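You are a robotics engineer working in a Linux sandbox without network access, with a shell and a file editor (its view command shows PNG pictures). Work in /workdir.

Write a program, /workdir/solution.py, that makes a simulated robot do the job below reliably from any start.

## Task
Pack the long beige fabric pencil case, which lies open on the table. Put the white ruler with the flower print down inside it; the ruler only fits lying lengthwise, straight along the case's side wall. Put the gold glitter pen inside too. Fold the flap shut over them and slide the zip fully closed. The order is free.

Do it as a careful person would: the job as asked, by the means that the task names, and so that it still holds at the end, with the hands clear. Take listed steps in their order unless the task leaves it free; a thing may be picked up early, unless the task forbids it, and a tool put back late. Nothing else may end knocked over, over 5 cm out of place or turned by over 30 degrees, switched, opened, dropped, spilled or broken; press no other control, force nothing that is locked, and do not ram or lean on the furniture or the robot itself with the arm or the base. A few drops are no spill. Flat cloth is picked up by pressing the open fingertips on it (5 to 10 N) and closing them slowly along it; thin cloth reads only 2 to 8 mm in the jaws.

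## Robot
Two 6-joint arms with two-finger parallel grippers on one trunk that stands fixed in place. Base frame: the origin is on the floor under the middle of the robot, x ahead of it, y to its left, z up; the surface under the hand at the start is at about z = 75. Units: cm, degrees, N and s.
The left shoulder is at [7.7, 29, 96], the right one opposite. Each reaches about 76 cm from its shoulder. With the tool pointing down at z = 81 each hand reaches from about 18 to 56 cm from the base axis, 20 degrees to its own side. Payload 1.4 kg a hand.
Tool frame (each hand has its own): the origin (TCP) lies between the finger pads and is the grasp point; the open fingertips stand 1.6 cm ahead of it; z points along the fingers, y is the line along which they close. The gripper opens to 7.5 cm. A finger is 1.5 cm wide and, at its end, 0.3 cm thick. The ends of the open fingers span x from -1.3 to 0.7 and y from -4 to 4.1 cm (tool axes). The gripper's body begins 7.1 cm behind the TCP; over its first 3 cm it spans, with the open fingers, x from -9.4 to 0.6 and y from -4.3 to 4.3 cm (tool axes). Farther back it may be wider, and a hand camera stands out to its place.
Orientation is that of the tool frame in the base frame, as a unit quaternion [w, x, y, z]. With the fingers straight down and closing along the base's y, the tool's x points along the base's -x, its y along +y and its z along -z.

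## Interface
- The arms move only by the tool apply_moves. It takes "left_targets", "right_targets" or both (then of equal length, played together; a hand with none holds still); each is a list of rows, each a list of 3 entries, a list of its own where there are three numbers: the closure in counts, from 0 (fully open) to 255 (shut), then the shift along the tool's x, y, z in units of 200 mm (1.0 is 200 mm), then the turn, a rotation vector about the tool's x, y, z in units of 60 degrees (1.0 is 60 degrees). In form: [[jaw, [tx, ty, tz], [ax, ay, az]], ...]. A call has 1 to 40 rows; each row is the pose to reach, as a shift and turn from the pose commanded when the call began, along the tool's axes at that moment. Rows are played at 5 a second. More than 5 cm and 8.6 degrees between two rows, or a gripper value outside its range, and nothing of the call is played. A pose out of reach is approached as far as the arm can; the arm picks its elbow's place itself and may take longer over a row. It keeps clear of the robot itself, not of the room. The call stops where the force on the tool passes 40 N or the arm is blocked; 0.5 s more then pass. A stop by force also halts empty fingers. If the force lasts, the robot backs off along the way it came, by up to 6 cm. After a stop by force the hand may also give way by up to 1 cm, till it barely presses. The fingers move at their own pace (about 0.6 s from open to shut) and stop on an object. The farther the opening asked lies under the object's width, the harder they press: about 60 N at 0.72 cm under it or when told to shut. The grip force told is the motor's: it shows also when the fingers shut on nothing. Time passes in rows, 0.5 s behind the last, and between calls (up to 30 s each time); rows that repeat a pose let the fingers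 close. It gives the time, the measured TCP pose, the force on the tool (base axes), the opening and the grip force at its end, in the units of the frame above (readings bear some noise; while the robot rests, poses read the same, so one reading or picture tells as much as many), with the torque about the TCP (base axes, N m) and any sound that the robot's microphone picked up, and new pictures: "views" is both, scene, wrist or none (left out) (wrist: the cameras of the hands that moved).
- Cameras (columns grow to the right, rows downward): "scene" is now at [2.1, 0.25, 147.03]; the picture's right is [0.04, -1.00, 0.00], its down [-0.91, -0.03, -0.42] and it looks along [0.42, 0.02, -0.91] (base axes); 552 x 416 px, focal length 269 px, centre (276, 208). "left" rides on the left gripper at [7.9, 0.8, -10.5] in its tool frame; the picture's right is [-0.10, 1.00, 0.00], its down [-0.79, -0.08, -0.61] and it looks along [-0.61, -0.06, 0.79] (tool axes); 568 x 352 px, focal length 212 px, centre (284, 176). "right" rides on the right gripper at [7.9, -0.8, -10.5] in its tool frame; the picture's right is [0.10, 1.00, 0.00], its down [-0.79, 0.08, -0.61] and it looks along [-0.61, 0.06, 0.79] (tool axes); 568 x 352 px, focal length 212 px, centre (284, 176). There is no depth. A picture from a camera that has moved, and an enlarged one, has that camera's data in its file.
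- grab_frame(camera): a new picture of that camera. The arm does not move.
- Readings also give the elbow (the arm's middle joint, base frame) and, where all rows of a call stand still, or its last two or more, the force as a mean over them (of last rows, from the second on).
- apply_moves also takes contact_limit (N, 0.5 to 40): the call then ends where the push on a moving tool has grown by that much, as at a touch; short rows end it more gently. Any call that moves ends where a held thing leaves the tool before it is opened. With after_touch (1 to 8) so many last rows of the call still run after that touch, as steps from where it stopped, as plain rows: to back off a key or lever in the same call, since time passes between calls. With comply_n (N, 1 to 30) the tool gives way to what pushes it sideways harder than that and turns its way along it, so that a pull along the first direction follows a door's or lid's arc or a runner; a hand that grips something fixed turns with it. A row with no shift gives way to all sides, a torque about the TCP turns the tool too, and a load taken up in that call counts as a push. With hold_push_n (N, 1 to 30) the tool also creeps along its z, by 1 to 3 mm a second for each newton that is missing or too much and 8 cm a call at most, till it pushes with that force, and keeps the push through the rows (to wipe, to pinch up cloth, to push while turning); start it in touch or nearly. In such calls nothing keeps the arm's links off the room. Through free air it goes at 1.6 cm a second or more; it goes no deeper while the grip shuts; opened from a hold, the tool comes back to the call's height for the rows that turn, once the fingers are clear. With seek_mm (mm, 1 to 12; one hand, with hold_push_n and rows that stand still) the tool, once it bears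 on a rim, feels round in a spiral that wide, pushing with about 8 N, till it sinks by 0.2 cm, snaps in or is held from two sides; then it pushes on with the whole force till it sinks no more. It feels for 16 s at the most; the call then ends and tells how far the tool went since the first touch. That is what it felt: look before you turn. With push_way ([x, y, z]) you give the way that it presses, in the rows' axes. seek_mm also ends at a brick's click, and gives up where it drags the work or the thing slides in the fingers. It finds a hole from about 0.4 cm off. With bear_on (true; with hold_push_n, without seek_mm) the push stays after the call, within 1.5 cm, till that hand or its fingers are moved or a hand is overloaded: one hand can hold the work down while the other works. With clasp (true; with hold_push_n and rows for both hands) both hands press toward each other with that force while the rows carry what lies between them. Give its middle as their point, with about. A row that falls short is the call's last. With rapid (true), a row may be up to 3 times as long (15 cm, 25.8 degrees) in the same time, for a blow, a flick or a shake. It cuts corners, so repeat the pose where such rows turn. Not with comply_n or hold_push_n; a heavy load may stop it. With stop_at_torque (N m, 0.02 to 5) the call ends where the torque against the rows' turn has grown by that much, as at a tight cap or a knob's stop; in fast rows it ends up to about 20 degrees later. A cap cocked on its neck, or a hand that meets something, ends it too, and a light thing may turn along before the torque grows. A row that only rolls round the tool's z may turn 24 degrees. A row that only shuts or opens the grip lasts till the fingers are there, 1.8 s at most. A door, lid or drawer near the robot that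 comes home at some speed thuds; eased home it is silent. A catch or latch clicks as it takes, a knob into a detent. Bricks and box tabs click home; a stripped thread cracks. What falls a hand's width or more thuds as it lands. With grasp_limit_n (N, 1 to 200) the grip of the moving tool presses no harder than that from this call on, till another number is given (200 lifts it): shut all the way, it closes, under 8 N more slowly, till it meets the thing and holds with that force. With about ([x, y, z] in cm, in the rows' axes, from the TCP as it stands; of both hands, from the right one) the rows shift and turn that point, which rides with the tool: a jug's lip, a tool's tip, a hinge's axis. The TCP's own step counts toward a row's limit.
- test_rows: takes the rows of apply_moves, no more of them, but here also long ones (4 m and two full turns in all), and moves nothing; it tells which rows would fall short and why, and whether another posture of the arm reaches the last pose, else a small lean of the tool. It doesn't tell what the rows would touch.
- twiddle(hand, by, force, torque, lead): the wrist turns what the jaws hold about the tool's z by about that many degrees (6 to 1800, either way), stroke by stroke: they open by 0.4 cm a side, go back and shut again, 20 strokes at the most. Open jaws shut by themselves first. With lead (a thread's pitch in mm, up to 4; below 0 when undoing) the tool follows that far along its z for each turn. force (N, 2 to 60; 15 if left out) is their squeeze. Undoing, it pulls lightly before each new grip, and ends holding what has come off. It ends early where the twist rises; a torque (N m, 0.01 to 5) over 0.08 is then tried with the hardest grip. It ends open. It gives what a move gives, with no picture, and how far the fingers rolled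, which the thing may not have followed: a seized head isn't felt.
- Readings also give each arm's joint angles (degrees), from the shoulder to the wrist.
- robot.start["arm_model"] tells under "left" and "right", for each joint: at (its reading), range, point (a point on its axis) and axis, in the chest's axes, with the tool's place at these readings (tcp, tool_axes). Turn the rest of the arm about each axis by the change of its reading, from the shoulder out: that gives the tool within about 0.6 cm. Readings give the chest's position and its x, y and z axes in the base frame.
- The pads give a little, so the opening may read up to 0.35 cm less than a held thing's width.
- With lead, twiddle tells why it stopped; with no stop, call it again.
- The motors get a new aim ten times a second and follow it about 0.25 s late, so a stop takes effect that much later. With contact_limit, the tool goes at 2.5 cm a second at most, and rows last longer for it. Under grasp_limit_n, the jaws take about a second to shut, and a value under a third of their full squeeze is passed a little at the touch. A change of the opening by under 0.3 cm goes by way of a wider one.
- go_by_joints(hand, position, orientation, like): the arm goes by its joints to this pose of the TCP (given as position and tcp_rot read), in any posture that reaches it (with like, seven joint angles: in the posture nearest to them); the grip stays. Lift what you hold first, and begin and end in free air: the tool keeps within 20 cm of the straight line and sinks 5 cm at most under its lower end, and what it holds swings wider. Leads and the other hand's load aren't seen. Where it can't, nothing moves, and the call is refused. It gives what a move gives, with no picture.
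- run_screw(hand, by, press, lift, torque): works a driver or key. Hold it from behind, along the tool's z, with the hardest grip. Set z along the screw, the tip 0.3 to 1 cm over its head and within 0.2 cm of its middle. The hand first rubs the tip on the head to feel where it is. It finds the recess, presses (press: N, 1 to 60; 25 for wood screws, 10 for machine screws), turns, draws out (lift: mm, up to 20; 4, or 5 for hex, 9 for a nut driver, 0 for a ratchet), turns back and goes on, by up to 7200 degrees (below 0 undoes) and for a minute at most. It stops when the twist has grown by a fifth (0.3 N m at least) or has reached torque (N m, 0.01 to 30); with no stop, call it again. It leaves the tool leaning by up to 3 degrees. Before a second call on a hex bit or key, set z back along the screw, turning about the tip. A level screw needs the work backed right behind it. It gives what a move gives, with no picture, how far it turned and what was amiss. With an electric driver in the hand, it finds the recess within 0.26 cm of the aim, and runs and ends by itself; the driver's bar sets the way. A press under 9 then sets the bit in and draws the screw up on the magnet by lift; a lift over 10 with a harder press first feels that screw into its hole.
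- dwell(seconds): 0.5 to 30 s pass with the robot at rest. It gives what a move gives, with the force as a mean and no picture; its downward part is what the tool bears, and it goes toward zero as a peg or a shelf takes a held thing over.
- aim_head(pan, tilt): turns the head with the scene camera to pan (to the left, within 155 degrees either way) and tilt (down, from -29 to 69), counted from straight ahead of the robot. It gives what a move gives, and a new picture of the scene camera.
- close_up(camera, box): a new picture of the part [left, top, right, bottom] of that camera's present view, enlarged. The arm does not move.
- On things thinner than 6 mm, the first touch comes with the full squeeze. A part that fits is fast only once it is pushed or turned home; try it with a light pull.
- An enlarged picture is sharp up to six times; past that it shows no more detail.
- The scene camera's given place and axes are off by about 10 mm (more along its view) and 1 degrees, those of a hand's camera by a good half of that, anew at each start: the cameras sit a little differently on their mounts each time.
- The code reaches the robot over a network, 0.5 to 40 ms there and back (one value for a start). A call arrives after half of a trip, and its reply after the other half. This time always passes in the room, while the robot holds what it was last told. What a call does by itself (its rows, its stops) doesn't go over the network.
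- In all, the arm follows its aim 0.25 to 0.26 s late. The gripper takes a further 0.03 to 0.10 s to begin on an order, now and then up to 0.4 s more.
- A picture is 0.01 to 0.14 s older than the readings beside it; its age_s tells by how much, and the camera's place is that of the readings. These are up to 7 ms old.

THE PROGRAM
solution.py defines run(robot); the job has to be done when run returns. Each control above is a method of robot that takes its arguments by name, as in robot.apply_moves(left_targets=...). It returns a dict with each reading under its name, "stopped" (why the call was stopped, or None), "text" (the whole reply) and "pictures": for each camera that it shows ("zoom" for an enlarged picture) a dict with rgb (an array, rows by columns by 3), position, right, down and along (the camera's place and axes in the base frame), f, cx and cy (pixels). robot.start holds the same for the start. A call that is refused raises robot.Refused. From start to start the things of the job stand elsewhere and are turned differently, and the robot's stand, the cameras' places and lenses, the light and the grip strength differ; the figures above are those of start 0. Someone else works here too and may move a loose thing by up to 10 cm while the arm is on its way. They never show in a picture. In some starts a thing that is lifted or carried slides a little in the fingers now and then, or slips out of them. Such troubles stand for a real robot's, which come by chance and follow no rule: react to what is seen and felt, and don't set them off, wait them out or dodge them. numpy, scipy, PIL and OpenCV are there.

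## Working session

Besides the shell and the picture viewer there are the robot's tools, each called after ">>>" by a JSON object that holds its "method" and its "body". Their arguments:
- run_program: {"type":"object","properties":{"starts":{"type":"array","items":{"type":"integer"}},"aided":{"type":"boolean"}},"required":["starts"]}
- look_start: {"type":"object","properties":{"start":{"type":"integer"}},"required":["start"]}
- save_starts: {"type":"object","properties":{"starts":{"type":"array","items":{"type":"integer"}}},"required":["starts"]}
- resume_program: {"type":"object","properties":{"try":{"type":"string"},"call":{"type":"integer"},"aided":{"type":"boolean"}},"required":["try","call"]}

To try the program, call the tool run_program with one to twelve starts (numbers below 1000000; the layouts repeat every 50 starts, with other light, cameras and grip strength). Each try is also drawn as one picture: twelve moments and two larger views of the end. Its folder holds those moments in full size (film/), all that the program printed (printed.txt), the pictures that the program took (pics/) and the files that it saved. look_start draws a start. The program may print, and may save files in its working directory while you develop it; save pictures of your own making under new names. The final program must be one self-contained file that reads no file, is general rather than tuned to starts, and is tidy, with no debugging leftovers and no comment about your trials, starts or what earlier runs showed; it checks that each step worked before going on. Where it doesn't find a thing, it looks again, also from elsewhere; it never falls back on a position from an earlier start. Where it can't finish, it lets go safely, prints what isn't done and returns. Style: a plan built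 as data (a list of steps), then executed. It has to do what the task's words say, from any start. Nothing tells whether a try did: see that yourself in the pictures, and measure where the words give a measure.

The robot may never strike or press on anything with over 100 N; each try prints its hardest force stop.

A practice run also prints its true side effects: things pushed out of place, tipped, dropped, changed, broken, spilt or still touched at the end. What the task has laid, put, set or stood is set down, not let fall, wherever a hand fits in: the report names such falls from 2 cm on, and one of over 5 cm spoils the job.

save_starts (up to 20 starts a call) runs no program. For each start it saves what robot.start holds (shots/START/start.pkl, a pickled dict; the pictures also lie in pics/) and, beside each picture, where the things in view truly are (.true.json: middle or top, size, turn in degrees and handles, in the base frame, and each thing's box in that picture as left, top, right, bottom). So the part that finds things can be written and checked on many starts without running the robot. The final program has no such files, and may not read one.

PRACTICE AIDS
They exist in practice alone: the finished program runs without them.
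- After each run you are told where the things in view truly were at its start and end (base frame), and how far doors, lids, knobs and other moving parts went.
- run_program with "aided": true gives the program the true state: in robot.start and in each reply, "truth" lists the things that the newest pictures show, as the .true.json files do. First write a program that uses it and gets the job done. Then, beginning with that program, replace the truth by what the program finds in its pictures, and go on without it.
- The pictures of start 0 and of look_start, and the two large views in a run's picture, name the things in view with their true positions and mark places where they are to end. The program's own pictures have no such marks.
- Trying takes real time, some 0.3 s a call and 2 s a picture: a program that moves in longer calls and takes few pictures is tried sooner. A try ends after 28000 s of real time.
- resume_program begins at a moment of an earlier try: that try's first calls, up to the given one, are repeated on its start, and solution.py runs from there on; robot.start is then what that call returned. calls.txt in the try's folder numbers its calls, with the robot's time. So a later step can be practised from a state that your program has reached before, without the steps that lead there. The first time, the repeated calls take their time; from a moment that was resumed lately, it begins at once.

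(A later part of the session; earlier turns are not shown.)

```bash
cd /workdir && wc -l src/*.py && cat build.py && cat src/a_base.py src/b_vision.py
```

```text
  103 src/a_base.py
  269 src/b_vision.py
  190 src/c_arm.py
  171 src/d_find.py
  176 src/e_carry.py
   76 src/f_pack.py
  243 src/g_close.py
   59 src/h_run.py
   64 src/z_dev.py
 1351 total
import sys,re,glob
final='final' in sys.argv
parts=sorted(glob.glob('/workdir/src/[a-y]_*.py'))+([] if final else ['/workdir/src/z_dev.py'])
out=[]
for p in parts:
    s=open(p).read()
    if not p.endswith('a_base.py'): s='\n'.join(l for l in s.split('\n') if not re.match(r'from ([a-y]_\w+ import \*|scipy)',l))
    if final: s='\n'.join(l for l in s.split('\n') if not l.endswith('# DEV'))
    out.append(s.strip('\n'))
open('/workdir/solution.py','w').write('\n\n\n'.join(out)+'\n')
import collections
import contextlib
import itertools

import cv2
import numpy as np
from scipy.ndimage import gaussian_filter
from scipy.optimize import least_squares
from scipy.spatial.distance import cdist
from scipy.spatial.transform import Rotation

DESK = 75.0
TIP = 1.6


def shift(x=0.0, y=0.0, z=0.0):
    pose = np.eye(4)
    pose[:3, 3] = x, y, z
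    return pose


def turn(x=0.0, y=0.0, z=0.0):
    """The pose turned by this rotation vector, in degrees."""
    pose = np.eye(4)
    pose[:3, :3] = cv2.Rodrigues(np.radians([float(x), float(y), float(z)]))[0]
    return pose


def frame(position, axes):
    pose = shift(*position)
    pose[:3, :3] = axes
    return pose


def carry(pose, points):
    return np.asarray(points, float) @ pose[:3, :3].T + pose[:3, 3]


def rotation_vector(pose):
    return Rotation.from_matrix(pose[:3, :3]).as_rotvec(degrees=True)


inv = np.linalg.inv
norm = np.linalg.norm


def apart(a, b):
    """Distance and angle between two poses."""
    return norm(a[:3, 3] - b[:3, 3]), norm(rotation_vector(inv(a) @ b))


SIDES = {'left': 1, 'right': -1}
UPPER_ARM, FOREARM, ELBOW_BEND, WRIST_LINK = 26.4, 25.22, 13.76, 7.4
WRIST = np.array([-4.4, 0.0, -16.63])
UP = np.array([0.0, 0.0, 1.0])


def arm_root(side):
    return np.array([6.0, 30.0 * SIDES[side], 96.0])


def solve(side, pose):
    """The joint angles (heading, shoulder, elbow, pitch, yaw, roll) that bring the tool to this pose."""
    wrist = carry(pose, WRIST) - arm_root(side)
    heading = np.arctan2(wrist[1], wrist[0])
    out = np.array([np.cos(heading), np.sin(heading), 0.0])
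    x, y, z = pose[:3, :3].T
    yaw = np.arcsin(np.clip(z[1] * out[0] - z[0] * out[1], -1, 1))
    slope = np.arctan2(z @ out, z[2]) % (2 * np.pi)
    far, high = wrist @ out - 2 - WRIST_LINK * np.sin(slope), wrist[2] - WRIST_LINK * np.cos(slope)
    span = np.hypot(far, high)
    bend = np.arccos(np.clip((span ** 2 - UPPER_ARM ** 2 - FOREARM ** 2) / (2 * UPPER_ARM * FOREARM), -1, 1))
    shoulder = np.arctan2(far, high) - np.arctan2(FOREARM * np.sin(bend), UPPER_ARM + FOREARM * np.cos(bend))
    elbow = bend + np.radians(ELBOW_BEND)
    across = out * np.cos(slope) - UP * np.sin(slope)
    return np.degrees([heading, shoulder, elbow, slope - shoulder - elbow, yaw, np.arctan2(y @ across, x @ across)])


def forearm(side, q):
    """The pose of the forearm's far end at these joint angles."""
    heading, shoulder, elbow = q[:3]
    pose = shift(*arm_root(side)) @ turn(z=heading) @ shift(x=2) @ turn(y=shoulder) @ shift(z=UPPER_ARM)
    return pose @ turn(y=elbow - ELBOW_BEND) @ shift(z=FOREARM)


def place(side, q):
    """The tool's pose at these joint angles."""
    pitch, yaw, roll = q[3:]
    return forearm(side, q) @ turn(y=pitch + ELBOW_BEND) @ shift(z=WRIST_LINK) @ turn(x=-yaw) @ turn(z=-roll) @ shift(*-WRIST)


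def between(a, b, step, angle):
    """Evenly spaced poses from a (left out) to b."""
    distance, twist = apart(a, b)
    count = int(max(distance / step, twist / angle)) + 1
    vector = rotation_vector(inv(a) @ b)
    return [frame(a[:3, 3] + t * (b[:3, 3] - a[:3, 3]), (a @ turn(*(t * vector)))[:3, :3])
            for t in np.arange(1, count + 1) / count]


def hand(x, y, z, pitch=0):
    """The tool pointing down with its fingertips here and its camera toward -x; pitch lowers the camera."""
    return shift(x, y, z) @ turn(y=180 - pitch) @ shift(z=-TIP)
from a_base import *
from scipy.ndimage import gaussian_filter


class View:
    """A picture, with the pose of its camera."""

    def __init__(self, picture, pose=None):
        self.rgb = picture['rgb'].astype(np.float32)
        self.f, self.centre = picture['f'], np.array([picture['cx'], picture['cy']]) - 0.5
        axes = np.array([picture['right'], picture['down'], picture['along']]).T
        self.pose = frame(picture['position'], Rotation.from_matrix(axes).as_matrix()) if pose is None else pose
        self.soft = cv2.GaussianBlur(self.rgb, (0, 0), 0.7)
        self.clear = np.ones(self.rgb.shape[:2], np.uint8)

    def pixels(self, points):
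        """Where points given in the camera's frame show."""
        return points[..., :2] / np.maximum(points[..., 2:], 0.5) * self.f + self.centre

    def project(self, points):
        return self.pixels(carry(inv(self.pose), points))

    def hide(self, points, margin=4):
        """Marks what this convex body covers as not to be used."""
        hull = cv2.convexHull(self.project(points).round().astype(np.int32))
        cv2.fillConvexPoly(self.clear, hull, 0)
        cv2.polylines(self.clear, [hull], True, 0, 2 * margin)

    def hide_balls(self, balls):
        for middle, radius in zip(carry(inv(self.pose), balls[:, :3]), balls[:, 3]):
            if middle[2] > radius:
                cv2.circle(self.clear, self.pixels(middle).astype(int).tolist(), int(self.f * radius / middle[2]), 0, -1)

    def sees(self, pixels):
        return sample(self.clear, pixels, cv2.INTER_NEAREST, cv2.BORDER_CONSTANT) > 0

    def likeness(self, shape, pose):
        """How much more each pixel's colour belongs inside the shape's silhouette than around it, from 0 to 1."""
        inside = np.zeros_like(self.clear)
        for body in shape:
            cv2.fillConvexPoly(inside, cv2.convexHull(self.pixels(carry(pose, body)).round().astype(np.int32)), 1)
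        depth = cv2.distanceTransform(inside, cv2.DIST_L2, 3) - cv2.distanceTransform(1 - inside, cv2.DIST_L2, 3)
        red, green, blue = np.log(self.soft + 12).transpose(2, 0, 1)
        colour = np.ravel_multi_index(np.int32([(red + green + blue) * 8 / 3 - 20, (red - blue) * 25 + 14,
                                                (red + blue - 2 * green) * 12 + 6]), (25, 40, 12), mode='clip')
        shares = []
        for zone in (depth > min(2, depth.max() / 3), (depth < -4) & (depth > -28)):
            counts = np.bincount(colour[zone & (self.clear > 0)], minlength=12000).reshape(25, 40, 12)
            shares.append(gaussian_filter(counts / max(counts.sum(), 1), 1.0).ravel() + 2e-5)
        return cv2.GaussianBlur(np.float32(shares[0] / sum(shares))[colour], (0, 0), 0.8)


def slope(image, pixels, normals, width=1.0):
    """How much the image rises over the width against the normals."""
    along = normals[..., ::-1] * [1.5, -1.5]
    return sum(sample(image, pixels + k * along - width / 2 * normals) - sample(image, pixels + k * along + width / 2 * normals)
               for k in (-1, 0, 1)) / 3


def sample(image, pixels, how=cv2.INTER_LINEAR, border=cv2.BORDER_REPLICATE):
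    grid = np.float32(pixels).reshape(len(pixels), -1, 2)
    return cv2.remap(image, grid, None, how, borderMode=border).reshape(np.shape(pixels)[:-1] + image.shape[2:])


def along_chain(view, pose, chain, spacing):
    """Points on a chain of corners, and the normals to its right in the picture."""
    chain = np.asarray(chain, float)
    lengths = np.r_[0, np.cumsum(norm(np.diff(chain, axis=0), axis=1))]
    marks = np.arange(spacing / 2, lengths[-1], spacing)
    points, ahead = (np.stack([np.interp(marks + d, lengths, c) for c in chain.T], 1) for d in (0, 0.01))
    way = view.pixels(carry(pose, ahead)) - view.pixels(carry(pose, points))
    return points, way[:, ::-1] * [1, -1] / np.maximum(norm(way, axis=1, keepdims=True), 1e-9)


def outline(view, pose, bodies, spacing=0.3):
    """Points on the silhouette of convex bodies, with the outward normals in the picture."""
    corners = [np.float32(view.pixels(carry(pose, body))) for body in bodies]
    orders = [cv2.convexHull(c, returnPoints=False).ravel() for c in corners]
    points, normals = [], []
    for k, (body, order) in enumerate(zip(bodies, orders)):
        p, n = along_chain(view, pose, body[np.r_[order, order[0]]], spacing)
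        keep = np.ones(len(p), bool)
        for j in set(range(len(bodies))) - {k}:
            hull = corners[j][orders[j]]
            keep &= [cv2.pointPolygonTest(hull, tuple(u), True) < -1 for u in view.pixels(carry(pose, p)) + 3 * n]
        points.append(p[keep])
        normals.append(n[keep])
    return np.vstack(points), np.vstack(normals)


def fit(view, edges, strength, pose_of, spread, reaches, x=None):
    """Moves a model onto the picture's edges, searching as far as the reaches (pixels), one after the other.

    pose_of(x) is the model's pose in the camera's frame, with x about zero within spread. edges(pose) gives
    points on its edges with their normals, and strength(pixels, normals) rates an edge there from 0 to 1.
    Returns x, whose last entry is how far the edges bleed outward, and the share of the points that lie on one.
    """
    spread = np.r_[spread, 0.6]
    x = np.zeros(len(spread)) if x is None else x
    for reach in reaches:
        pose, steps = pose_of(x[:-1]), np.arange(-reach - 0.5, reach + 0.6, 0.5)
        points, normals = edges(pose)
        base = view.pixels(carry(pose, points)) + x[-1] * normals
        seen = view.sees(base)
        if seen.sum() < 12:
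            return x, 0.0
        points, normals = points[seen], normals[seen]
        profile = strength(base[seen, None] + steps[:, None] * normals[:, None], normals[:, None])

        def across(x):
            return (view.pixels(carry(pose_of(x[:-1]), points)) * normals).sum(1) + x[-1]

        middle = profile[:, 1:-1]
        peaks = np.where((middle >= profile[:, :-2]) & (middle > profile[:, 2:]), middle, 0)
        rows, best = np.arange(len(points)), (peaks * np.exp(-(steps[1:-1] / reach) ** 2)).argmax(1)
        a, b, c = (profile[rows, best + k] for k in range(3))
        found = across(x) + steps[best + 1] + np.clip(0.25 * (a - c) / np.minimum(a - 2 * b + c, -1e-6), -0.25, 0.25)
        trust = np.clip(3 * peaks[rows, best] - 0.3, 0, 1)
        jacobian = np.stack([(across(x + 1e-3 * d) - across(x)) / 1e-3 for d in np.eye(len(x))], 1)
        for _ in range(3):
            miss = found - across(x)
            weight = trust / (1 + (miss / (0.3 + 0.3 * reach)) ** 2) / (2 + 0.1 * reach ** 2)
            x = x + np.linalg.solve(jacobian.T * weight @ jacobian + np.diag(spread ** -2.0),
                                    jacobian.T @ (weight * miss) - x / spread ** 2)
    return x, float(np.mean(trust * (abs(found - across(x)) < 1.0 + view.f / 500)))


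MOUNTS = {'left': shift(7.925, 0.756, -10.435) @ turn(-28.44, -31.38, 91.77),
          'right': shift(7.906, -0.772, -10.452) @ turn(-30.58, -27.73, 81.12)}
FINGER = np.array([[-4.47, 0, -4.2], [-0.84, 0, 1.21], [-0.05, 0, 1.5], [0.5, 0.15, 1.72], [0.5, 0.32, 1.55],
                   [0.5, 0.81, -1.1], [0.5, 2.2, -4.45]])


def finger(sign, gap):
    """The outline of a finger as its hand's camera sees it, in the tool's frame."""
    return (FINGER + [0, gap / 2, 0]) * [1, sign, 1]


def find_mount(side, pictures):
    """The camera's place on the hand, from the edges of the open fingers that all these pictures share."""
    views = [View(picture) for picture in pictures]
    logs = [np.log(cv2.GaussianBlur(v.rgb, (0, 0), 0.8) + 15) for v in views]

    def strength(pixels, normals):
        slopes = [norm(sample(log, pixels + 0.5 * normals) - sample(log, pixels - 0.5 * normals), axis=-1) for log in logs]
        return np.mean([s / (s + 0.1) for s in slopes], axis=0)

    def edges(pose):
        chains = [along_chain(views[0], pose, finger(sign, 7.5)[::sign], 0.2) for sign in (1, -1)]
        return [np.vstack(part) for part in zip(*chains)]

    points, normals = edges(inv(MOUNTS[side]))
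    shifts = np.array(list(itertools.product(np.arange(-1.2, 1.3, 0.1), np.arange(-1.2, 1.3, 0.1), np.arange(-1.6, 1.7, 0.4))))
    scores = strength(views[0].pixels(carry(inv(MOUNTS[side]), points[::2]) - shifts[:, None]), normals[::2]).mean(1)
    rough = MOUNTS[side] @ shift(*shifts[scores.argmax()])

    def mount(x):
        return rough @ shift(*x[:3]) @ turn(*x[3:6])

    x, quality = fit(views[0], edges, strength, lambda x: inv(mount(x)), [0.5] * 3 + [0.4] * 3, (4, 3, 2, 2, 1.5))
    return mount(x), quality


def fingers(gap):
    return np.vstack([finger(sign, gap) for sign in (1, -1)])


def hand_view(picture, tool, mount, gap):
    """A hand camera's picture, with the gripper masked."""
    view = View(picture, tool @ mount)
    for sign in (1, -1):
        view.hide(carry(tool, np.vstack([finger(sign, gap), [0.5, sign * (gap / 2 + 3.0), -6.0], [-4.5, sign * gap / 2, -6.0]])))
    view.clear[max(int(view.project(carry(tool, [0.6, 0, -5.0]))[1]), 0):] = 0
    return view


def prism(xs, section):
    return np.array([[x, y, z] for x in xs for y, z in section])


def rounded(half_width, half_height, middle, power=2.0, count=20):
    angles = np.linspace(0, 2 * np.pi, count, endpoint=False)
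    ring = np.stack([np.cos(angles), np.sin(angles)], 1)
    return ring / (abs(ring) ** power).sum(1, keepdims=True) ** (1 / power) * [half_width, half_height] + [0, middle]


BODY = np.vstack([prism((-9.2, 9.2), rounded(2.39, 2.05, 2.02, 3.6)), prism((-7.7, 7.7), rounded(2.44, 2.09, 2.02, 3.6))])
FLAP = prism((-7.92, 7.92), [(-2.62, 2.67), (-3.32, 3.33), (-3.97, 4.76)])
RULER = prism((-8.2, 8.2), [(-1.55, 0), (1.55, 0), (1.55, 0.2), (-1.55, 0.2)])
BARREL = prism((-6.1, 6.1), rounded(0.55, 0.55, 0.55, count=12))
PEN_ENDS = prism((-7.45, 7.45), rounded(0.24, 0.24, 0.55, count=8))
OPEN_CASE, SHUT_CASE = [BODY, FLAP], [BODY]
SHAPES = {'case': [OPEN_CASE, SHUT_CASE], 'ruler': [[RULER]], 'pen': [[BARREL, PEN_ENDS]]}
BRIGHT, WARM = np.float32([(1.5, 0, -0.5), (2.8, 0, -2.7)])
CORNERS = {name: np.vstack(shapes[0]) for name, shapes in SHAPES.items()}


def rough_places(view, tone, shape, guess, span, yaws, count, cell=0.2):
    """The best matches (score, place) of the shape, on the desk within span (x, y) of the guess and turned by a yaw.

    A match has more of the tone (weights for red, green and blue) inside its outline than outside.
    """
    level = DESK + np.vstack(shape)[:, 2].mean()
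    rim = int(15 / cell)
    nx, ny = (int(s / cell) + rim for s in span)
    grid = np.mgrid[-nx:nx + 1, -ny:ny + 1].transpose(1, 2, 0) * cell + guess[:2, 3]
    pixels = view.project(np.dstack([grid, np.full(grid.shape[:2], level)]))
    slopes = np.stack(np.gradient(cv2.GaussianBlur(sample(view.soft, pixels) @ tone, (0, 0), 1.0)), -1) * view.sees(pixels)[..., None]
    slopes = cv2.GaussianBlur(np.float32(slopes / (norm(slopes, axis=-1, keepdims=True) + 6)), (0, 0), 0.2 / cell)
    eye, maps = view.pose[:3, 3], []

    def on_level(pixels):
        rays = np.c_[(pixels - view.centre) / view.f, np.ones(len(pixels))] @ view.pose[:3, :3].T
        return (eye + rays * (level - eye[2]) / np.minimum(rays[:, 2:], -1e-3))[:, :2]

    for yaw in yaws:
        pose = inv(view.pose) @ guess @ turn(z=yaw)
        points, normals = outline(view, pose, shape, 0.7)
        pixels = view.pixels(carry(pose, points))
        spots = on_level(pixels)
        tangents = on_level(pixels + 0.1 * normals[:, ::-1] * [1, -1]) - spots
        inward = tangents[:, ::-1] * [1, -1] / np.maximum(norm(tangents, axis=1, keepdims=True), 1e-9)
        inward *= -np.sign((inward * (on_level(pixels + 0.1 * normals) - spots)).sum(1, keepdims=True))
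        cells = np.clip(np.round((spots - guess[:2, 3]) / cell).astype(int) + rim, 0, 2 * rim)
        maps.append(sum(slopes[i:i + 2 * (nx - rim) + 1, j:j + 2 * (ny - rim) + 1] @ np.float32(n)
                        for (i, j), n in zip(cells, inward)) / len(cells))
    maps, places, near = np.array(maps), [], int(1.5 / cell)
    for _ in range(count):
        k, i, j = np.unravel_index(maps.argmax(), maps.shape)
        places.append((float(maps[k, i, j]), shift((i - nx + rim) * cell, (j - ny + rim) * cell) @ guess @ turn(z=yaws[k])))
        maps[np.cos(np.radians(np.subtract(yaws, yaws[k]))) > 0.9, max(i - near, 0):i + near, max(j - near, 0):j + near] = -1
    return places


def match(view, shape, pose_of, spread, reach=16):
    """Fits the shape first to where its colours end, then to the sharp edges. Returns x and the quality."""
    def by_colour(pixels, normals):
        return slope(likeness, pixels, normals, 3.0)

    def by_step(pixels, normals):
        middle = pixels[:, [pixels.shape[1] // 2]]
        step = slope(view.soft, middle, normals, 5.0)
        rise = (slope(view.soft, pixels, normals) * step).sum(-1) / (norm(step, axis=-1) + 1e-3)
        return rise / (abs(rise) + 6) * np.clip(2 * slope(likeness, middle, normals, 6.0) + 0.2, 0, 1)

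    def edges(pose):
        return outline(view, pose, shape)

    x = np.zeros(len(spread) + 1)
    for reaches in ((reach, reach, 0.7 * reach), (0.7 * reach, reach / 2, 6, 4, 3, 3)):
        likeness = view.likeness(shape, pose_of(x[:-1]))
        x, _ = fit(view, edges, by_colour, pose_of, spread, reaches, x)
    return fit(view, edges, by_step, pose_of, spread, (2.5, 2, 2), x)


def refine(view, shape, guess, spread, reach=12):
    """Fits the shape's pose, which may shift and turn from the guess by the spread. Returns quality and pose."""
    def moved(x):
        return guess @ shift(*x[:3]) @ turn(*x[3:6])

    x, quality = match(view, shape, lambda x: inv(view.pose) @ moved(x), spread, reach)
    return quality, moved(x)


def search(view, shape, guess, spread, span=3.0, yaws=range(-9, 10, 3)):
    """The best fit of a shape that lies on the desk near the guess."""
    starts = [guess] + [start for tone, count in ((BRIGHT, 2), (WARM, 1))
                        for _, start in rough_places(view, tone, shape, guess, (span, span), yaws, count)]
    return max((refine(view, shape, start, spread) for start in starts), key=lambda found: found[0])
```

```bash
cd /workdir && cat src/c_arm.py src/d_find.py
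```

```text
from b_vision import *


class Trouble(Exception):
    """A step went wrong in a way that a new try may mend."""


def require(condition, trouble):
    if not condition:
        raise Trouble(trouble)


class Arm:
    """One arm. Its poses are true ones: those of the joint readings plus their measured offsets."""

    PLAY = np.array([0.22, 0.56, 0.40, 0.22, 0.27, 0.26])
    STIFFNESS, MOST_GIVE = np.array([70, 70, 70, 11.5, 10.5, 10]), 9.5
    HOUSING = np.array([[x, y, z] for x, z in ((-9.4, -7.1), (0.6, -7.1), (7, -8), (10.5, -10)) for y in (-4.3, 0, 4.3)])
    BALLS = np.array([[0, 0, 0.6, 1.0], [-1.2, 0, -2, 2.0], [-2, 0, -4.5, 3.0], [-4.4, 0, -13, 4.0], [-4.4, 0, -18, 5.0],
                      [3, 0, -12, 2.5], [8.5, 0, -10.5, 3.0]] + [[x, y, -8.6, 2.8] for x in (-7, -2) for y in (-2, 2)])

    def __init__(self, job, side):
        self.job, self.robot, self.side = job, job.robot, side
        self.offsets, self.mount = np.zeros(6), MOUNTS[side]
        self.jaw, self.balked = 0, []
        self.load, self.held, self.width = None, None, None
        self.forget_command()
        self.goal = self.pose

    def forget_command(self):
        self.command, self.slack, self.drift = self.read, np.zeros(6), np.zeros(6)

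    def reading(self, name):
        return self.job.reply[f'{self.side}_{name}']

    @property
    def read(self):
        w, x, y, z = self.reading('tcp_rot')
        return frame(self.reading('position'), Rotation.from_quat([x, y, z, w]).as_matrix())

    @property
    def angles(self):
        return solve(self.side, self.read)

    @property
    def pose(self):
        return place(self.side, self.angles + self.offsets)

    @property
    def gap(self):
        return self.reading('finger_gap')

    @property
    def holds(self):
        return self.load is not None and abs(self.gap - self.width) < min(0.4, 0.6 * self.width)

    def joints(self, pose):
        return solve(self.side, pose) - self.offsets

    def strained(self, pose, force):
        """The pose to aim for, so that the soft joints make the fingertips push with this force (N) where they are."""
        q = solve(self.side, pose)
        tips = np.array([carry(place(self.side, q + step), [0, 0, TIP]) for step in np.eye(7, 6)])
        torques = np.degrees((tips[:6] - tips[6]) / 100) @ force
        give = np.degrees(torques / self.STIFFNESS)
        return place(self.side, q + give * min(1, self.MOST_GIVE / abs(give).max()))

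    def ease(self, poses):
        """The room (up to 20) that these poses leave to the joints' limits and the trunk; -inf if it is too little.

        Poses like those that the arm has failed to reach rate lower.
        """
        q = np.array([self.joints(pose) for pose in poses])
        trunk = min((carry(pose, [WRIST, self.mount[:3, 3]])[:, 0] - [21, 19]).min() for pose in poses)
        room = min(q[:, 2].min() - 31, 165 - q[:, 2].max(), ([88, 88, 118] - abs(q[:, 3:])).min(), 4 * trunk)
        unlike = [min(norm((pose - bad) * [1, 1, 1, 0.05]) for pose in poses) for bad in self.balked]
        return min(room, 20) - 25 * np.exp(-2 * np.square(unlike)).sum() if room >= 4 else -np.inf

    def height(self, pose):
        """How high over the desk the lowest part of the hand and its load is in this pose."""
        parts = [self.HOUSING, fingers(self.gap)] + ([carry(self.held, CORNERS[self.load])] if self.load else [])
        return carry(pose, np.vstack(parts))[:, 2].min() - DESK

    def balls(self, pose):
        """Balls (x, y, z, radius) that enclose the hand and the forearm in this pose."""
        lower = carry(forearm(self.side, self.joints(pose)), np.outer([0, -6, -12, -18], UP))
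        return np.r_[np.c_[carry(pose, self.BALLS[:, :3]), self.BALLS[:, 3]], np.c_[lower, np.full(4, 4.5)]]

    def send(self, commands, **options):
        """Plays the commanded poses as rows."""
        for first in range(0, len(commands), 40):
            part = commands[first:first + 40]
            steps = [inv(self.command) @ pose for pose in part]
            rows = [[self.jaw, (step[:3, 3] / 20).tolist(), (rotation_vector(step) / 60).tolist()] for step in steps]
            reply = self.job.reply = self.robot.apply_moves(**{self.side + '_targets': rows}, **options)
            self.command = part[-1]
            if reply['stopped'] or 'out of reach' in reply['text']:
                print('   >>', reply['stopped'], [l[:230] for l in reply['text'].split('\n') if 'reach' in l])  # DEV
                for arm in self.job.arms if reply['stopped'] else [self]:
                    arm.forget_command()
                distance, angle = apart(self.read, commands[-1])
                if reply['stopped'] or distance > 2 or angle > 5:
                    self.goal, why = self.pose, reply['stopped'] or 'out of reach'
                    if 'left the tool' not in why:
                        self.balked.append(commands[-1])
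                    raise Trouble(f'the {self.side} arm stopped short: {why}')

    def follow(self, path, free=True):
        """Follows the poses, leading each joint by its friction. In free air it learns what lag is left."""
        q, commands, last = self.angles, [], self.command
        for pose in path:
            before, q = q, self.joints(pose)
            self.slack = np.clip(self.slack + np.sign(q - before) * np.maximum(abs(q - before) - 0.06, 0) / 0.08, -1, 1)
            command = place(self.side, q + self.PLAY * self.slack + self.drift)
            commands += between(last, command, 4.8, 8.4)
            last = command
        self.goal = path[-1]
        self.send(commands)
        if free:
            self.drift += np.clip(np.where(abs(self.slack) > 0.9, 0.6, 0.3) * (q - self.angles), -0.5, 0.5)

    def line(self, *poses, step=2.0, free=True):
        """Goes straight from pose to pose."""
        self.follow([p for a, b in zip((self.goal,) + poses, poses) for p in between(a, b, step, 3 * step)], free)

    def miss(self):
        """Where the fingertips are, from where they should be."""
        return carry(self.pose, [0, 0, TIP]) - carry(self.goal, [0, 0, TIP])

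    def correct(self, within=0.12):
        """Corrects until the fingertips are this near to where they should be."""
        for _ in range(3):
            if norm(self.miss()) > within or apart(self.pose, self.goal)[1] > 4 * within:
                self.follow([self.goal])

    def settle(self, pose, within=0.12, step=2.0):
        self.line(pose, step=step)
        self.correct(within)

    def press(self, depth, limit):
        """Goes down, by the limit at most, until the command lies this deep under what the fingertips meet."""
        while self.miss()[2] < depth - 0.1 and limit > 0:
            step = min(depth - self.miss()[2], limit)
            self.line(shift(z=-step) @ self.goal, step=0.5, free=False)
            limit -= step

    def push(self, force, move=(0, 0, 0)):
        """Pushes with this force (N) on what the fingertips touch, while they move by so much and until the next move."""
        here = self.pose
        way = [self.strained(pose, force) for pose in between(here, shift(*move) @ here, 0.5, 1)]
        self.follow(between(here, self.strained(here, force), 1.5, 4) + way, free=False)
        self.goal = self.pose

    def travel(self, pose):
        """A long move: the joints turn evenly, the TCP keeps as straight as the reach allows, and nothing swings low."""
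        here, q0, q1 = self.pose, solve(self.side, self.pose), solve(self.side, pose)
        count = int(max(apart(here, pose)[0] / 3.5, abs(q1 - q0).max() / 6)) + 1

        def on_way(t, straightness):
            swung = place(self.side, q0 + t * (q1 - q0))
            bent = shift(*straightness * ((1 - t) * here + t * pose - swung)[:3, 3]) @ swung
            return shift(z=max((1 - t) * self.height(here) + t * self.height(pose) - self.height(bent), 0)) @ bent

        paths = [[on_way(t, straightness) for t in np.arange(1, count + 1) / count] for straightness in (1, 0.5, 0)]
        self.follow(max(paths, key=lambda path: min(40, *(solve(self.side, pose)[2] for pose in path))))

    def park(self):
        """Goes out to its own side, clear of the desk, the other arm and the scene camera's view."""
        sign = SIDES[self.side]
        pose = shift(20, 50 * sign, 94) @ turn(z=45 * sign) @ hand(0, 0, 0)
        if apart(self.pose, pose)[0] > 5:
            self.aim_jaws(7.5)
            self.travel(pose)

    def aim_jaws(self, gap):
        """Sets the opening that the next move will ask for."""
        self.jaw = int(round(255 * (1 - min(gap, 7.5) / 7.5)))

    def grip(self, gap, force=None):
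        """Sets the jaws to this opening; a force limits how hard they then press."""
        self.aim_jaws(gap)
        self.send([self.command] * 3, **({'grasp_limit_n': force} if force else {}))

    def picture(self):
        return self.robot.grab_frame(camera=self.side)['pictures'][self.side]

    def look(self, box=None):
        """The hand camera's view, or a close-up of it, without the gripper and its load."""
        picture = self.robot.close_up(camera=self.side, box=box)['pictures']['zoom'] if box else self.picture()
        return hand_view(picture, self.pose, self.mount, self.gap)
from c_arm import *
from scipy.optimize import least_squares


def best(ways):
    """The way with the highest rating, which is its first entry."""
    return max(ways, key=lambda way: way[0])


def heading(pose):
    return np.degrees(np.arctan2(pose[1, 0], pose[0, 0]))


def level(pose):
    """The pose without its tilt."""
    return shift(*pose[:3, 3]) @ turn(z=heading(pose))


class Job:
    """What is known of the robot and of the things on the desk."""

    def __init__(self, robot):
        self.robot, self.reply = robot, robot.start
        self.arms = [Arm(self, side) for side in SIDES]
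        self.loose = ['case', 'ruler', 'pen']
        self.places, self.home, self.slider = {}, None, None
        self.scene, self.scene_error = None, np.eye(4)

    def other(self, arm):
        return self.arms[1 - self.arms.index(arm)]


def box_around(view, points, margin, least):
    """The part of the picture around these points, for a close-up at least this many pixels wide."""
    pixels, size = view.project(points), np.array(view.clear.shape[::-1])
    half = size * np.clip(max(np.ptp(pixels, axis=0) / size) * margin, least / size[0], 1) / 2
    middle = np.clip((pixels.min(0) + pixels.max(0)) / 2, half, size - half)
    return np.r_[middle - half, middle + half].astype(int).tolist()


def find_on_desk(job, view, name):
    """The thing's place in the scene camera's view, checked in a close-up, or None."""
    yaws, flips = (np.arange(0, 360, 6), (0, 180)) if name == 'case' else (np.arange(0, 180, 4), (0,))
    if name == 'case' and name in job.places:
        yaws, flips = heading(job.places[name]) + np.arange(-60, 61, 6), (0,)
    for tone, shape in itertools.product((BRIGHT, WARM), SHAPES[name]):
        rough = [p for y in (-30, 0, 30) for p in rough_places(view, tone, shape, shift(42, y, DESK), (20, 15), yaws, 3, 0.3)]
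        found = []
        for score, guess in sorted(rough, key=lambda p: -p[0])[:3]:
            box = box_around(view, carry(guess, CORNERS[name]), 1.6, 110)
            close = View(job.robot.close_up(camera='scene', box=box)['pictures']['zoom'])
            quality, pose = best(search(close, shape, guess @ turn(z=flip), [1, 1, 0.01, 0.01, 0.01, 4], 2) for flip in flips)
            found.append((quality + score, pose))
            if quality + score > 1.7:
                break
        print('survey', name, [round(f[0], 2) for f in found])  # DEV
        rating, pose = best(found)
        if rating > 1.4:
            return pose
    return None


def over_slot(job, pose):
    return (abs((inv(job.places['case']) @ pose)[:2, 3] - [0, -1]) < 3).all()


def survey(job):
    """Finds the things that lie on the desk with the scene camera, turning the head if one is missing."""
    for arm in job.arms:
        arm.park()
    found = {}
    for pan, tilt in ((0, 62), (25, 55), (-25, 55)):
        view = View(job.robot.aim_head(pan=pan, tilt=tilt)['pictures']['scene'])
        job.scene = job.scene if pan else view
        for arm in job.arms:
            view.hide_balls(arm.balls(arm.pose))
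        for name in job.loose:
            if found.get(name) is None:
                found[name] = find_on_desk(job, view, name)
            if found[name] is not None:
                view.hide(carry(found[name], CORNERS[name]), 1)
                job.places[name] = job.scene_error @ found[name]
        missing = [name for name in job.loose if found[name] is None]
        if not missing:
            return
    name = missing[0]
    require(name != 'case' and name in job.places and over_slot(job, job.places[name]), f'the {name} is not seen on the desk')
    print(f'The {name} fell at the opening of the case and is not on the desk: it is taken to be inside.')
    job.loose.remove(name)


def viewpoints(arm, case, count=5):
    """Poses that show the arm the whole case, with joint angles as unlike as can be."""
    poses = [shift(*case[:3, 3]) @ turn(x, y) @ turn(z=z) @ hand(-3.5, 0, 14.5)
             for x in range(-45, 46, 15) for y in range(-45, 46, 15) for z in range(0, 360, 30) if np.hypot(x, y) < 55]
    poses = [pose for pose in poses if arm.height(pose) > 9.5 and arm.ease([pose]) > 10]
    require(poses, f'the {arm.side} hand can get no view of the case')
    angles = np.array([arm.joints(pose) for pose in poses]) * [1, 1, 1, 1, 1, 0.5]
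    chosen = [int(np.argmin([pose[2, 2] for pose in poses]))]
    while len(chosen) < count:
        chosen.append(int(norm(angles[:, None] - angles[chosen], axis=2).min(1).argmax()))
    return [poses[k] for k in sorted(chosen, key=lambda k: angles[k, 5])]


def calibrate(job):
    """Measures the hand cameras' places and the joints' offsets from views of the case, and the case's place."""
    shots = []
    for arm in job.arms:
        for pose in viewpoints(arm, job.places['case']):
            arm.travel(pose)
            shots.append((arm, arm.angles, arm.picture()))
        arm.park()
        arm.mount, quality = find_mount(arm.side, [picture for owner, _, picture in shots if owner is arm])
        print('mount', round(quality, 2))  # DEV
        require(quality > 0.6, f'the {arm.side} camera does not show its fingers')

    def sightings(case, offsets, spread, span):
        for arm, angles, picture in shots:
            k = job.arms.index(arm)
            tool = place(arm.side, angles + offsets[k])
            quality, pose = search(hand_view(picture, tool, arm.mount, 7.5), OPEN_CASE, case, spread, span)
            yield quality, k, angles, inv(tool) @ pose

    def misses(x):
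        case = guess @ shift(*x[12:14]) @ turn(z=x[14])
        for quality, k, angles, seen in found:
            miss = shift(z=-2) @ inv(case) @ place(job.arms[k].side, angles + x[6 * k:6 * k + 6]) @ seen @ shift(z=2)
            yield np.r_[miss[:3, 3] / 0.2, rotation_vector(miss) / [1.2, 0.7, 0.4]] * np.clip(5 * quality - 3.5, 0.05, 1)

    ends = [job.places['case'] @ turn(z=z) for z in (0, 180)]
    found, guess = max(((list(sightings(case, np.zeros((2, 6)), [2, 2, 1, 3, 3, 4], 5)), case) for case in ends),
                       key=lambda pair: sum(sighting[0] for sighting in pair[0]))
    prior = np.r_[np.tile([0.8, 1.8, 2.0, 2.3, 1.2, 2.0], 2), 1.5, 1.5, 2.0]
    for again in (True, False):
        x = least_squares(lambda x: np.r_[np.ravel(list(misses(x))), x / prior], np.zeros(15), loss='soft_l1').x
        case, offsets = guess @ shift(*x[12:14]) @ turn(z=x[14]), x[:12].reshape(2, 6)
        print('calibration', x.round(1), 'q', np.round([f[0] for f in found], 2), 'res', np.sqrt(np.mean(np.square(list(misses(x))), 1)).round(1))  # DEV
        if again:
            found = list(sightings(case, offsets, [0.5, 0.5, 0.5, 2, 2, 1.5], 0.6))
    require(np.median([sighting[0] for sighting in found]) > 0.8 and np.median(np.abs(list(misses(x)))) < 1.5,
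            'the views of the case do not agree')
    job.scene_error = shift(*case[:3, 3] - guess[:3, 3])
    job.places = {name: job.scene_error @ pose for name, pose in job.places.items()} | {'case': case}
    for arm, own in zip(job.arms, offsets):
        arm.offsets = own
        arm.goal = arm.pose


def sight(job, arm, name, span=3.0):
    """Takes the thing's place from the hand's camera. Returns the view and the first of its shapes that fits."""
    view = arm.look()
    if arm.load:
        view.hide(carry(arm.pose @ arm.held, CORNERS[arm.load]), 8)
    view.hide_balls(job.other(arm).balls(job.other(arm).pose))
    fits = [(*search(view, shape, job.places[name], [1, 1, 0.25, 0.7, 0.7, 3], span), shape) for shape in SHAPES[name]]
    quality, pose, shape = next(fit for fit in fits if fit[0] > best(fits)[0] - 0.18)
    dev_sight(job, arm, name, view, quality, pose, shape)  # DEV
    require(quality > 0.7, f'the {name} is not where it was')
    job.places[name] = level(pose)
    return view, shape


def measure_load(arm, viewer, spread):
    """Measures, with the viewer's camera, how the thing lies in the arm's hand."""
    view = viewer.look()
    if viewer is not arm:
        view.hide(carry(arm.pose, fingers(arm.gap)))
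    quality, pose = refine(view, SHAPES[arm.load][0], arm.pose @ arm.held, spread, 20)
    dev_load(arm, view, quality, pose)  # DEV
    require(quality > 0.6, f'the {arm.load} is not seen in the hand')
    arm.held = inv(arm.pose) @ pose
```

```bash
cd /workdir && cat src/e_carry.py src/f_pack.py
```

```text
from d_find import *

CARRY_HEIGHT = 7.0
PITCHES = (-10, 0, 10, 20, 30)
Grasp = collections.namedtuple('Grasp', 'along opening width force')
GRASPS = {'ruler': Grasp(0.0, 4.7, 3.0, 18), 'pen': Grasp(-4.5, 3.5, 1.0, 25)}


def clearance(job, points):
    """How far the points stay from the case and its open flap."""
    local = carry(inv(job.places['case']), points)
    return norm(np.maximum(np.maximum([-9.2, -4.0, -1.0] - local, local - [9.2, 2.4, 4.8]), 0), axis=1).min()


def room_around(job, name, pose):
    """How far a thing in this pose is from the other things, seen from above."""
    def axis(pose):
        return carry(pose, np.outer(np.linspace(-8, 8, 9), [1, 0, 0]))[:, :2]

    return min(norm(axis(pose)[:, None] - axis(job.places[other]), axis=2).min() for other in job.loose if other != name)


def rate_pick(job, arm, name, lying, along, pitch):
    """How well the arm can grip a thing that lies so, at this point along it and with the hand pitched so."""
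    poses = [lying @ hand(along - back, 0, z, pitch) for back, z in ((0, 0), (0, -1), (2, 4), (3, 10))]
    if clearance(job, carry(poses[0], np.vstack([fingers(GRASPS[name].opening), arm.HOUSING]))) < 0.15:
        return -np.inf
    return arm.ease(poses) - abs(pitch) / 2


def pick(job, arm, name, flip, along, pitch):
    """Grips the thing across its width with the fingertips on the desk, and lifts it."""
    grasp = GRASPS[name]
    job.places[name] = job.places[name] @ turn(z=flip)

    def above(z, back=0):
        return job.places[name] @ hand(along - back, 0, z, pitch)

    arm.aim_jaws(7.5)
    arm.travel(above(10, 3))
    sight(job, arm, name, 5)
    arm.settle(above(3.5, 2))
    sight(job, arm, name)
    require(apart(arm.goal, above(3.5, 2))[0] < 1.5, f'the {name} has moved')
    arm.grip(grasp.opening)
    arm.settle(above(1.5))
    arm.line(above(-0.4), step=0.6, free=False)
    arm.press(0.7, 1.5)
    arm.grip(0, grasp.force)
    require(abs(arm.gap - grasp.width) < 0.4, f'the fingers missed the {name}')
    arm.load, arm.held, arm.width = name, inv(hand(along, 0, 0, pitch)), arm.gap
    note(job, 'gripped', arm)  # DEV
    arm.follow(between(arm.goal, above(1.2), 0.7, 5) + between(above(1.2), above(CARRY_HEIGHT), 2, 5))
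    note(job, 'lifted', arm)  # DEV
    require(arm.holds, f'the {name} slipped out')


def clutter(job, spot, eye=None):
    """How much the desk's colours stand out at and around a thing in this spot: under it, or behind it for the eye."""
    points = carry(spot, np.mgrid[-10:11, -4:5, 0:1].reshape(3, -1).T)
    if eye is not None:
        points = eye + (points - eye) * (eye[2] - DESK) / np.maximum(eye[2] - points[:, 2:], 0.1)
    colours = sample(job.scene.soft, job.scene.project(carry(inv(job.scene_error), points)))
    return abs(colours - np.median(colours, 0)).max(1)


def set_down(job, arm, rate=lambda spot: 0):
    """Lays what the hand holds on a bare part of the desk."""
    name = arm.load

    def rated(spot, lean):
        pose = spot @ turn(x=lean) @ inv(arm.held)
        pose = shift(z=-arm.height(pose)) @ pose
        ease = arm.ease([pose, shift(z=CARRY_HEIGHT) @ pose])
        if ease < 0 or clearance(job, carry(pose, arm.HOUSING)) < 1:
            return -np.inf, spot, pose
        return ease + rate(spot) - clutter(job, spot).max() / 3 - apart(pose, arm.pose)[0] / 4, spot, pose

    lean = min((0, 65, -65), key=lambda lean: (turn(x=lean) @ inv(arm.held))[2, 2])
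    spots = [shift(x, y, DESK) @ turn(z=z) for x in range(34, 47, 4) for y in range(-28, 29, 4) for z in range(0, 360, 30)]
    rating, spot, pose = best(rated(spot, lean) for spot in spots if room_around(job, name, spot) > 9)
    print('set down', name, round(rating) if rating > -1e9 else rating, spot[:2, 3], round(heading(spot)), lean)  # DEV
    require(rating > -np.inf, f'there is no place to lay the {name}')
    arm.travel(shift(z=CARRY_HEIGHT) @ pose)
    arm.line(shift(z=0.5) @ pose)
    arm.press(0.4, 2.5)
    arm.load, job.places[name] = None, spot
    arm.grip(arm.gap + 1.5)
    arm.line(shift(z=CARRY_HEIGHT + 2) @ pose)
    arm.park()


def choose_way(job, name, puts):
    """The best of the puts (rating, arm, pitch, ...), with the end to pick the thing by.

    Where none goes with the way the thing lies, the thing is first laid where one does.
    """
    def rated(lying):
        return best((put[0] + rate_pick(job, put[1], name, lying @ turn(z=flip), GRASPS[name].along, put[2])
                     - abs(heading(lying @ turn(z=flip))) / 30, flip, put) for put in puts for flip in (0, 180))

    puts = [put for put in puts if put[0] > -np.inf]
    require(puts, 'the case is out of reach')
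    if rated(job.places[name])[0] == -np.inf:
        rating, arm, *way = best((rate_pick(job, arm, name, job.places[name] @ turn(z=flip), along, pitch) - abs(along),
                                  arm, flip, along, pitch)
                                 for arm in job.arms for flip in (0, 180) for along in (0, -3, 3, -5.5, 5.5) for pitch in PITCHES)
        print('relay', name, rating, arm.side, way)  # DEV
        require(rating > -np.inf, f'the {name} is out of reach')
        pick(job, arm, name, *way)
        set_down(job, arm, lambda spot: rated(spot)[0])
    rating, flip, put = rated(job.places[name])
    print(name, 'plan', round(rating), flip, put[1].side, put[2:])  # DEV
    return flip, *put[1:]


def on_edge(giver):
    """From the ruler's frame to one whose z runs across its face toward the hand that takes it from the giver."""
    return shift(z=0.1) @ turn(x=90 * SIDES[giver.side])


def face_grip(pitch):
    return hand(-4, 0, 0.35, pitch)


def meeting_place(job, giver, gives, taker, takes):
    """Where both hands, gripping so, can hold the ruler: near where it lies, and over the bare desk."""
    def rated(pose):
        near = norm(pose[:2, 3] - job.places['ruler'][:2, 3]) / 3 + 3 * max(9 - room_around(job, 'ruler', pose), 0)
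        grips = [(giver, [pose @ gives, pose @ gives @ shift(x=1, z=-9)]), (taker, [pose @ takes, pose @ takes @ shift(z=-8)])]
        if min(carry(poses[0], arm.HOUSING)[:, 2].min() for arm, poses in grips) < DESK + 6.5:
            return -np.inf, pose
        behind = clutter(job, pose, (grips[0][1][1] @ giver.mount)[:3, 3]).mean()
        return min(arm.ease(poses) for arm, poses in grips) - near - behind / 4, pose

    rating, pose = best(rated(shift(x, y, DESK + z) @ turn(z=yaw) @ turn(y=-tilt) @ turn(x=-roll * SIDES[giver.side]))
                        for z in (8.5, 12) for x in (42, 37, 47) for y in range(-30, 31, 6) for yaw in (0, -20, 20)
                        for tilt in (0, -15, 15) for roll in (45, 33, 57))
    print('meeting', rating, pose[:3, 3], rotation_vector(pose).round(), 'room', room_around(job, 'ruler', pose))  # DEV
    require(rating > -np.inf, 'the hands can not meet')
    return pose


def take_ruler(job, giver, flip, pitch, taker_pitch):
    """Picks the ruler up by its edges and passes it to the other hand, which grips its faces."""
    taker, takes = job.other(giver), on_edge(giver) @ face_grip(taker_pitch)
    meeting = meeting_place(job, giver, hand(0, 0, 0, pitch), taker, takes)
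    waiting, sign = meeting @ takes @ shift(z=-8), SIDES[taker.side]
    waiting[1, 3] = sign * max(sign * waiting[1, 3], sign * job.places['ruler'][1, 3] + 24, sign * meeting[1, 3] + 18)
    taker.aim_jaws(2.5)
    if taker.ease([waiting]) > 0:
        taker.travel(waiting)
    pick(job, giver, 'ruler', flip, 0, pitch)
    giver.travel(meeting @ inv(giver.held))
    measure_load(giver, giver, [1, 0.03, 0.2, 0.3, 4, 0.3])
    taker.travel(giver.pose @ giver.held @ takes @ shift(z=-8))
    require(giver.holds, 'the ruler slipped out')
    grip = giver.pose @ giver.held @ takes
    taker.settle(grip @ shift(z=-2.5), 0.3)
    taker.settle(grip, step=1.0)
    note(job, 'met', giver)  # DEV
    taker.grip(0.9)
    with contextlib.suppress(Trouble):
        taker.grip(0, 25)
    if taker.gap > 0.3:
        taker.grip(0)
    require(0.05 < taker.gap < 0.3, 'the second hand missed the ruler')
    taker.load, taker.held, taker.width = 'ruler', inv(takes), taker.gap
    giver.load = None
    giver.grip(6)
    note(job, 'taken', taker)  # DEV
    giver.aim_jaws(7.5)
    giver.line(giver.goal @ shift(z=-4), giver.goal @ shift(x=1, z=-9))
    measure_load(taker, giver, [1, 0.6, 0.3, 1, 1, 4])
    giver.park()
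    return taker
from e_carry import *


def slot(case, roll, flip):
    """The middle of the case's opening, leaning by the roll."""
    return case @ shift(0, -0.97, 3.5) @ turn(x=-roll) @ turn(z=flip)


def ruler_path(case, roll, flip):
    """Poses of the ruler on edge: one end dips in and slides home, the other follows, and it goes down."""
    floor = -3.05 / np.cos(np.radians(roll))
    corners = ((-7.2, 5.0, 10), (-7.2, 1.5, 10), (-7.2, -0.9, 10), (-8.45, -0.9, 10), (-8.5, -0.9, 0), (-8.3, floor, 0))
    return [slot(case, roll, flip) @ shift(x, 0, z) @ turn(y=-tilt) @ shift(8.2, 0, 1.55) for x, z, tilt in corners]


def pen_path(case, roll, flip):
    """Poses of the pen, gripped near its high end: the low end dips in, slides home and goes down to the floor."""
    corners = ((-5.0, 7.5), (-5.0, 3.8), (-5.0, 1.3), (-3.4, 1.0), (-3.4, -0.1))
    return [slot(case, roll, flip) @ shift(x, 0, z) @ turn(y=11) @ shift(4.5, 0, -0.55) for x, z in corners]


def put_in(job, arm, path, gaps, lean):
    """Brings the load along the path into the case and sets the jaws to the gaps; they come out along the lean."""
    name = arm.load
    arm.travel(path()[0])
    sight(job, arm, 'case')
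    high, over, *way, down = path()
    arm.settle(over, 0.2)
    note(job, 'over', arm)  # DEV
    for poses in (way, [down]):
        require(arm.holds, f'the {name} slipped out')
        arm.line(*poses, step=0.7, free=False)
        note(job, 'in', arm)  # DEV
        require(arm.miss()[2] < 0.7, f'the {name} does not go in')
    for gap in gaps:
        arm.grip(gap)
    require(abs(arm.gap - arm.width) > 0.12, f'the {name} stays between the fingers')
    arm.load = None
    job.loose.remove(name)
    out = slot(job.places['case'], lean, 0)[:3, 2]
    arm.line(shift(*3 * out) @ arm.goal, step=0.6, free=False)
    arm.line(high)
    note(job, 'let go', arm, name)  # DEV
    arm.park()


def pack_ruler(job):
    """Puts the ruler into the case on its edge, leaning so that it lies down on its print where the arms allow."""
    def puts(giver):
        for (roll, cost), flip, pitch in itertools.product(((-18, 0), (-10, 2), (-28, 5), (10, 2)), (0, 180), (15, 5, 25, 35)):
            ease = job.other(giver).ease([pose @ face_grip(pitch) for pose in ruler_path(job.places['case'], roll, flip)])
            print_up = SIDES[giver.side] * np.cos(np.radians(flip)) * roll < 0
            yield ease - cost - abs(pitch - 15) / 3 - 30 * print_up, roll, flip, pitch

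    if 'ruler' not in job.loose:
        return
    ways = [(rating, giver, pitch, *put) for giver in job.arms for rating, *put in [best(puts(giver))] for pitch in PITCHES]
    end, giver, pitch, roll, flip, taker_pitch = choose_way(job, 'ruler', ways)
    taker = take_ruler(job, giver, end, pitch, taker_pitch)
    put_in(job, taker, lambda: [pose @ inv(taker.held @ on_edge(giver)) for pose in ruler_path(job.places['case'], roll, flip)],
           [0.65], np.sign(roll) * max(abs(roll), 23))


def pack_pen(job):
    """Lowers the pen into the case, one end first."""
    def puts(arm, pitch):
        for (roll, cost), flip in itertools.product(((-20, 0), (-10, 3), (-28, 3), (0, 7), (10, 12)), (0, 180)):
            poses = [pose @ hand(along, 0, 0, pitch) for pose in pen_path(job.places['case'], roll, flip)]
            yield arm.ease(poses) - cost, arm, pitch, roll, flip

    if 'pen' not in job.loose:
        return
    along = GRASPS['pen'].along
    end, arm, pitch, roll, flip = choose_way(job, 'pen', [best(puts(arm, pitch)) for arm in job.arms for pitch in PITCHES])
    pick(job, arm, 'pen', end, along, pitch)
    put_in(job, arm, lambda: [pose @ inv(arm.held) for pose in pen_path(job.places['case'], roll, flip)], [1.5, 0.35], roll)
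```

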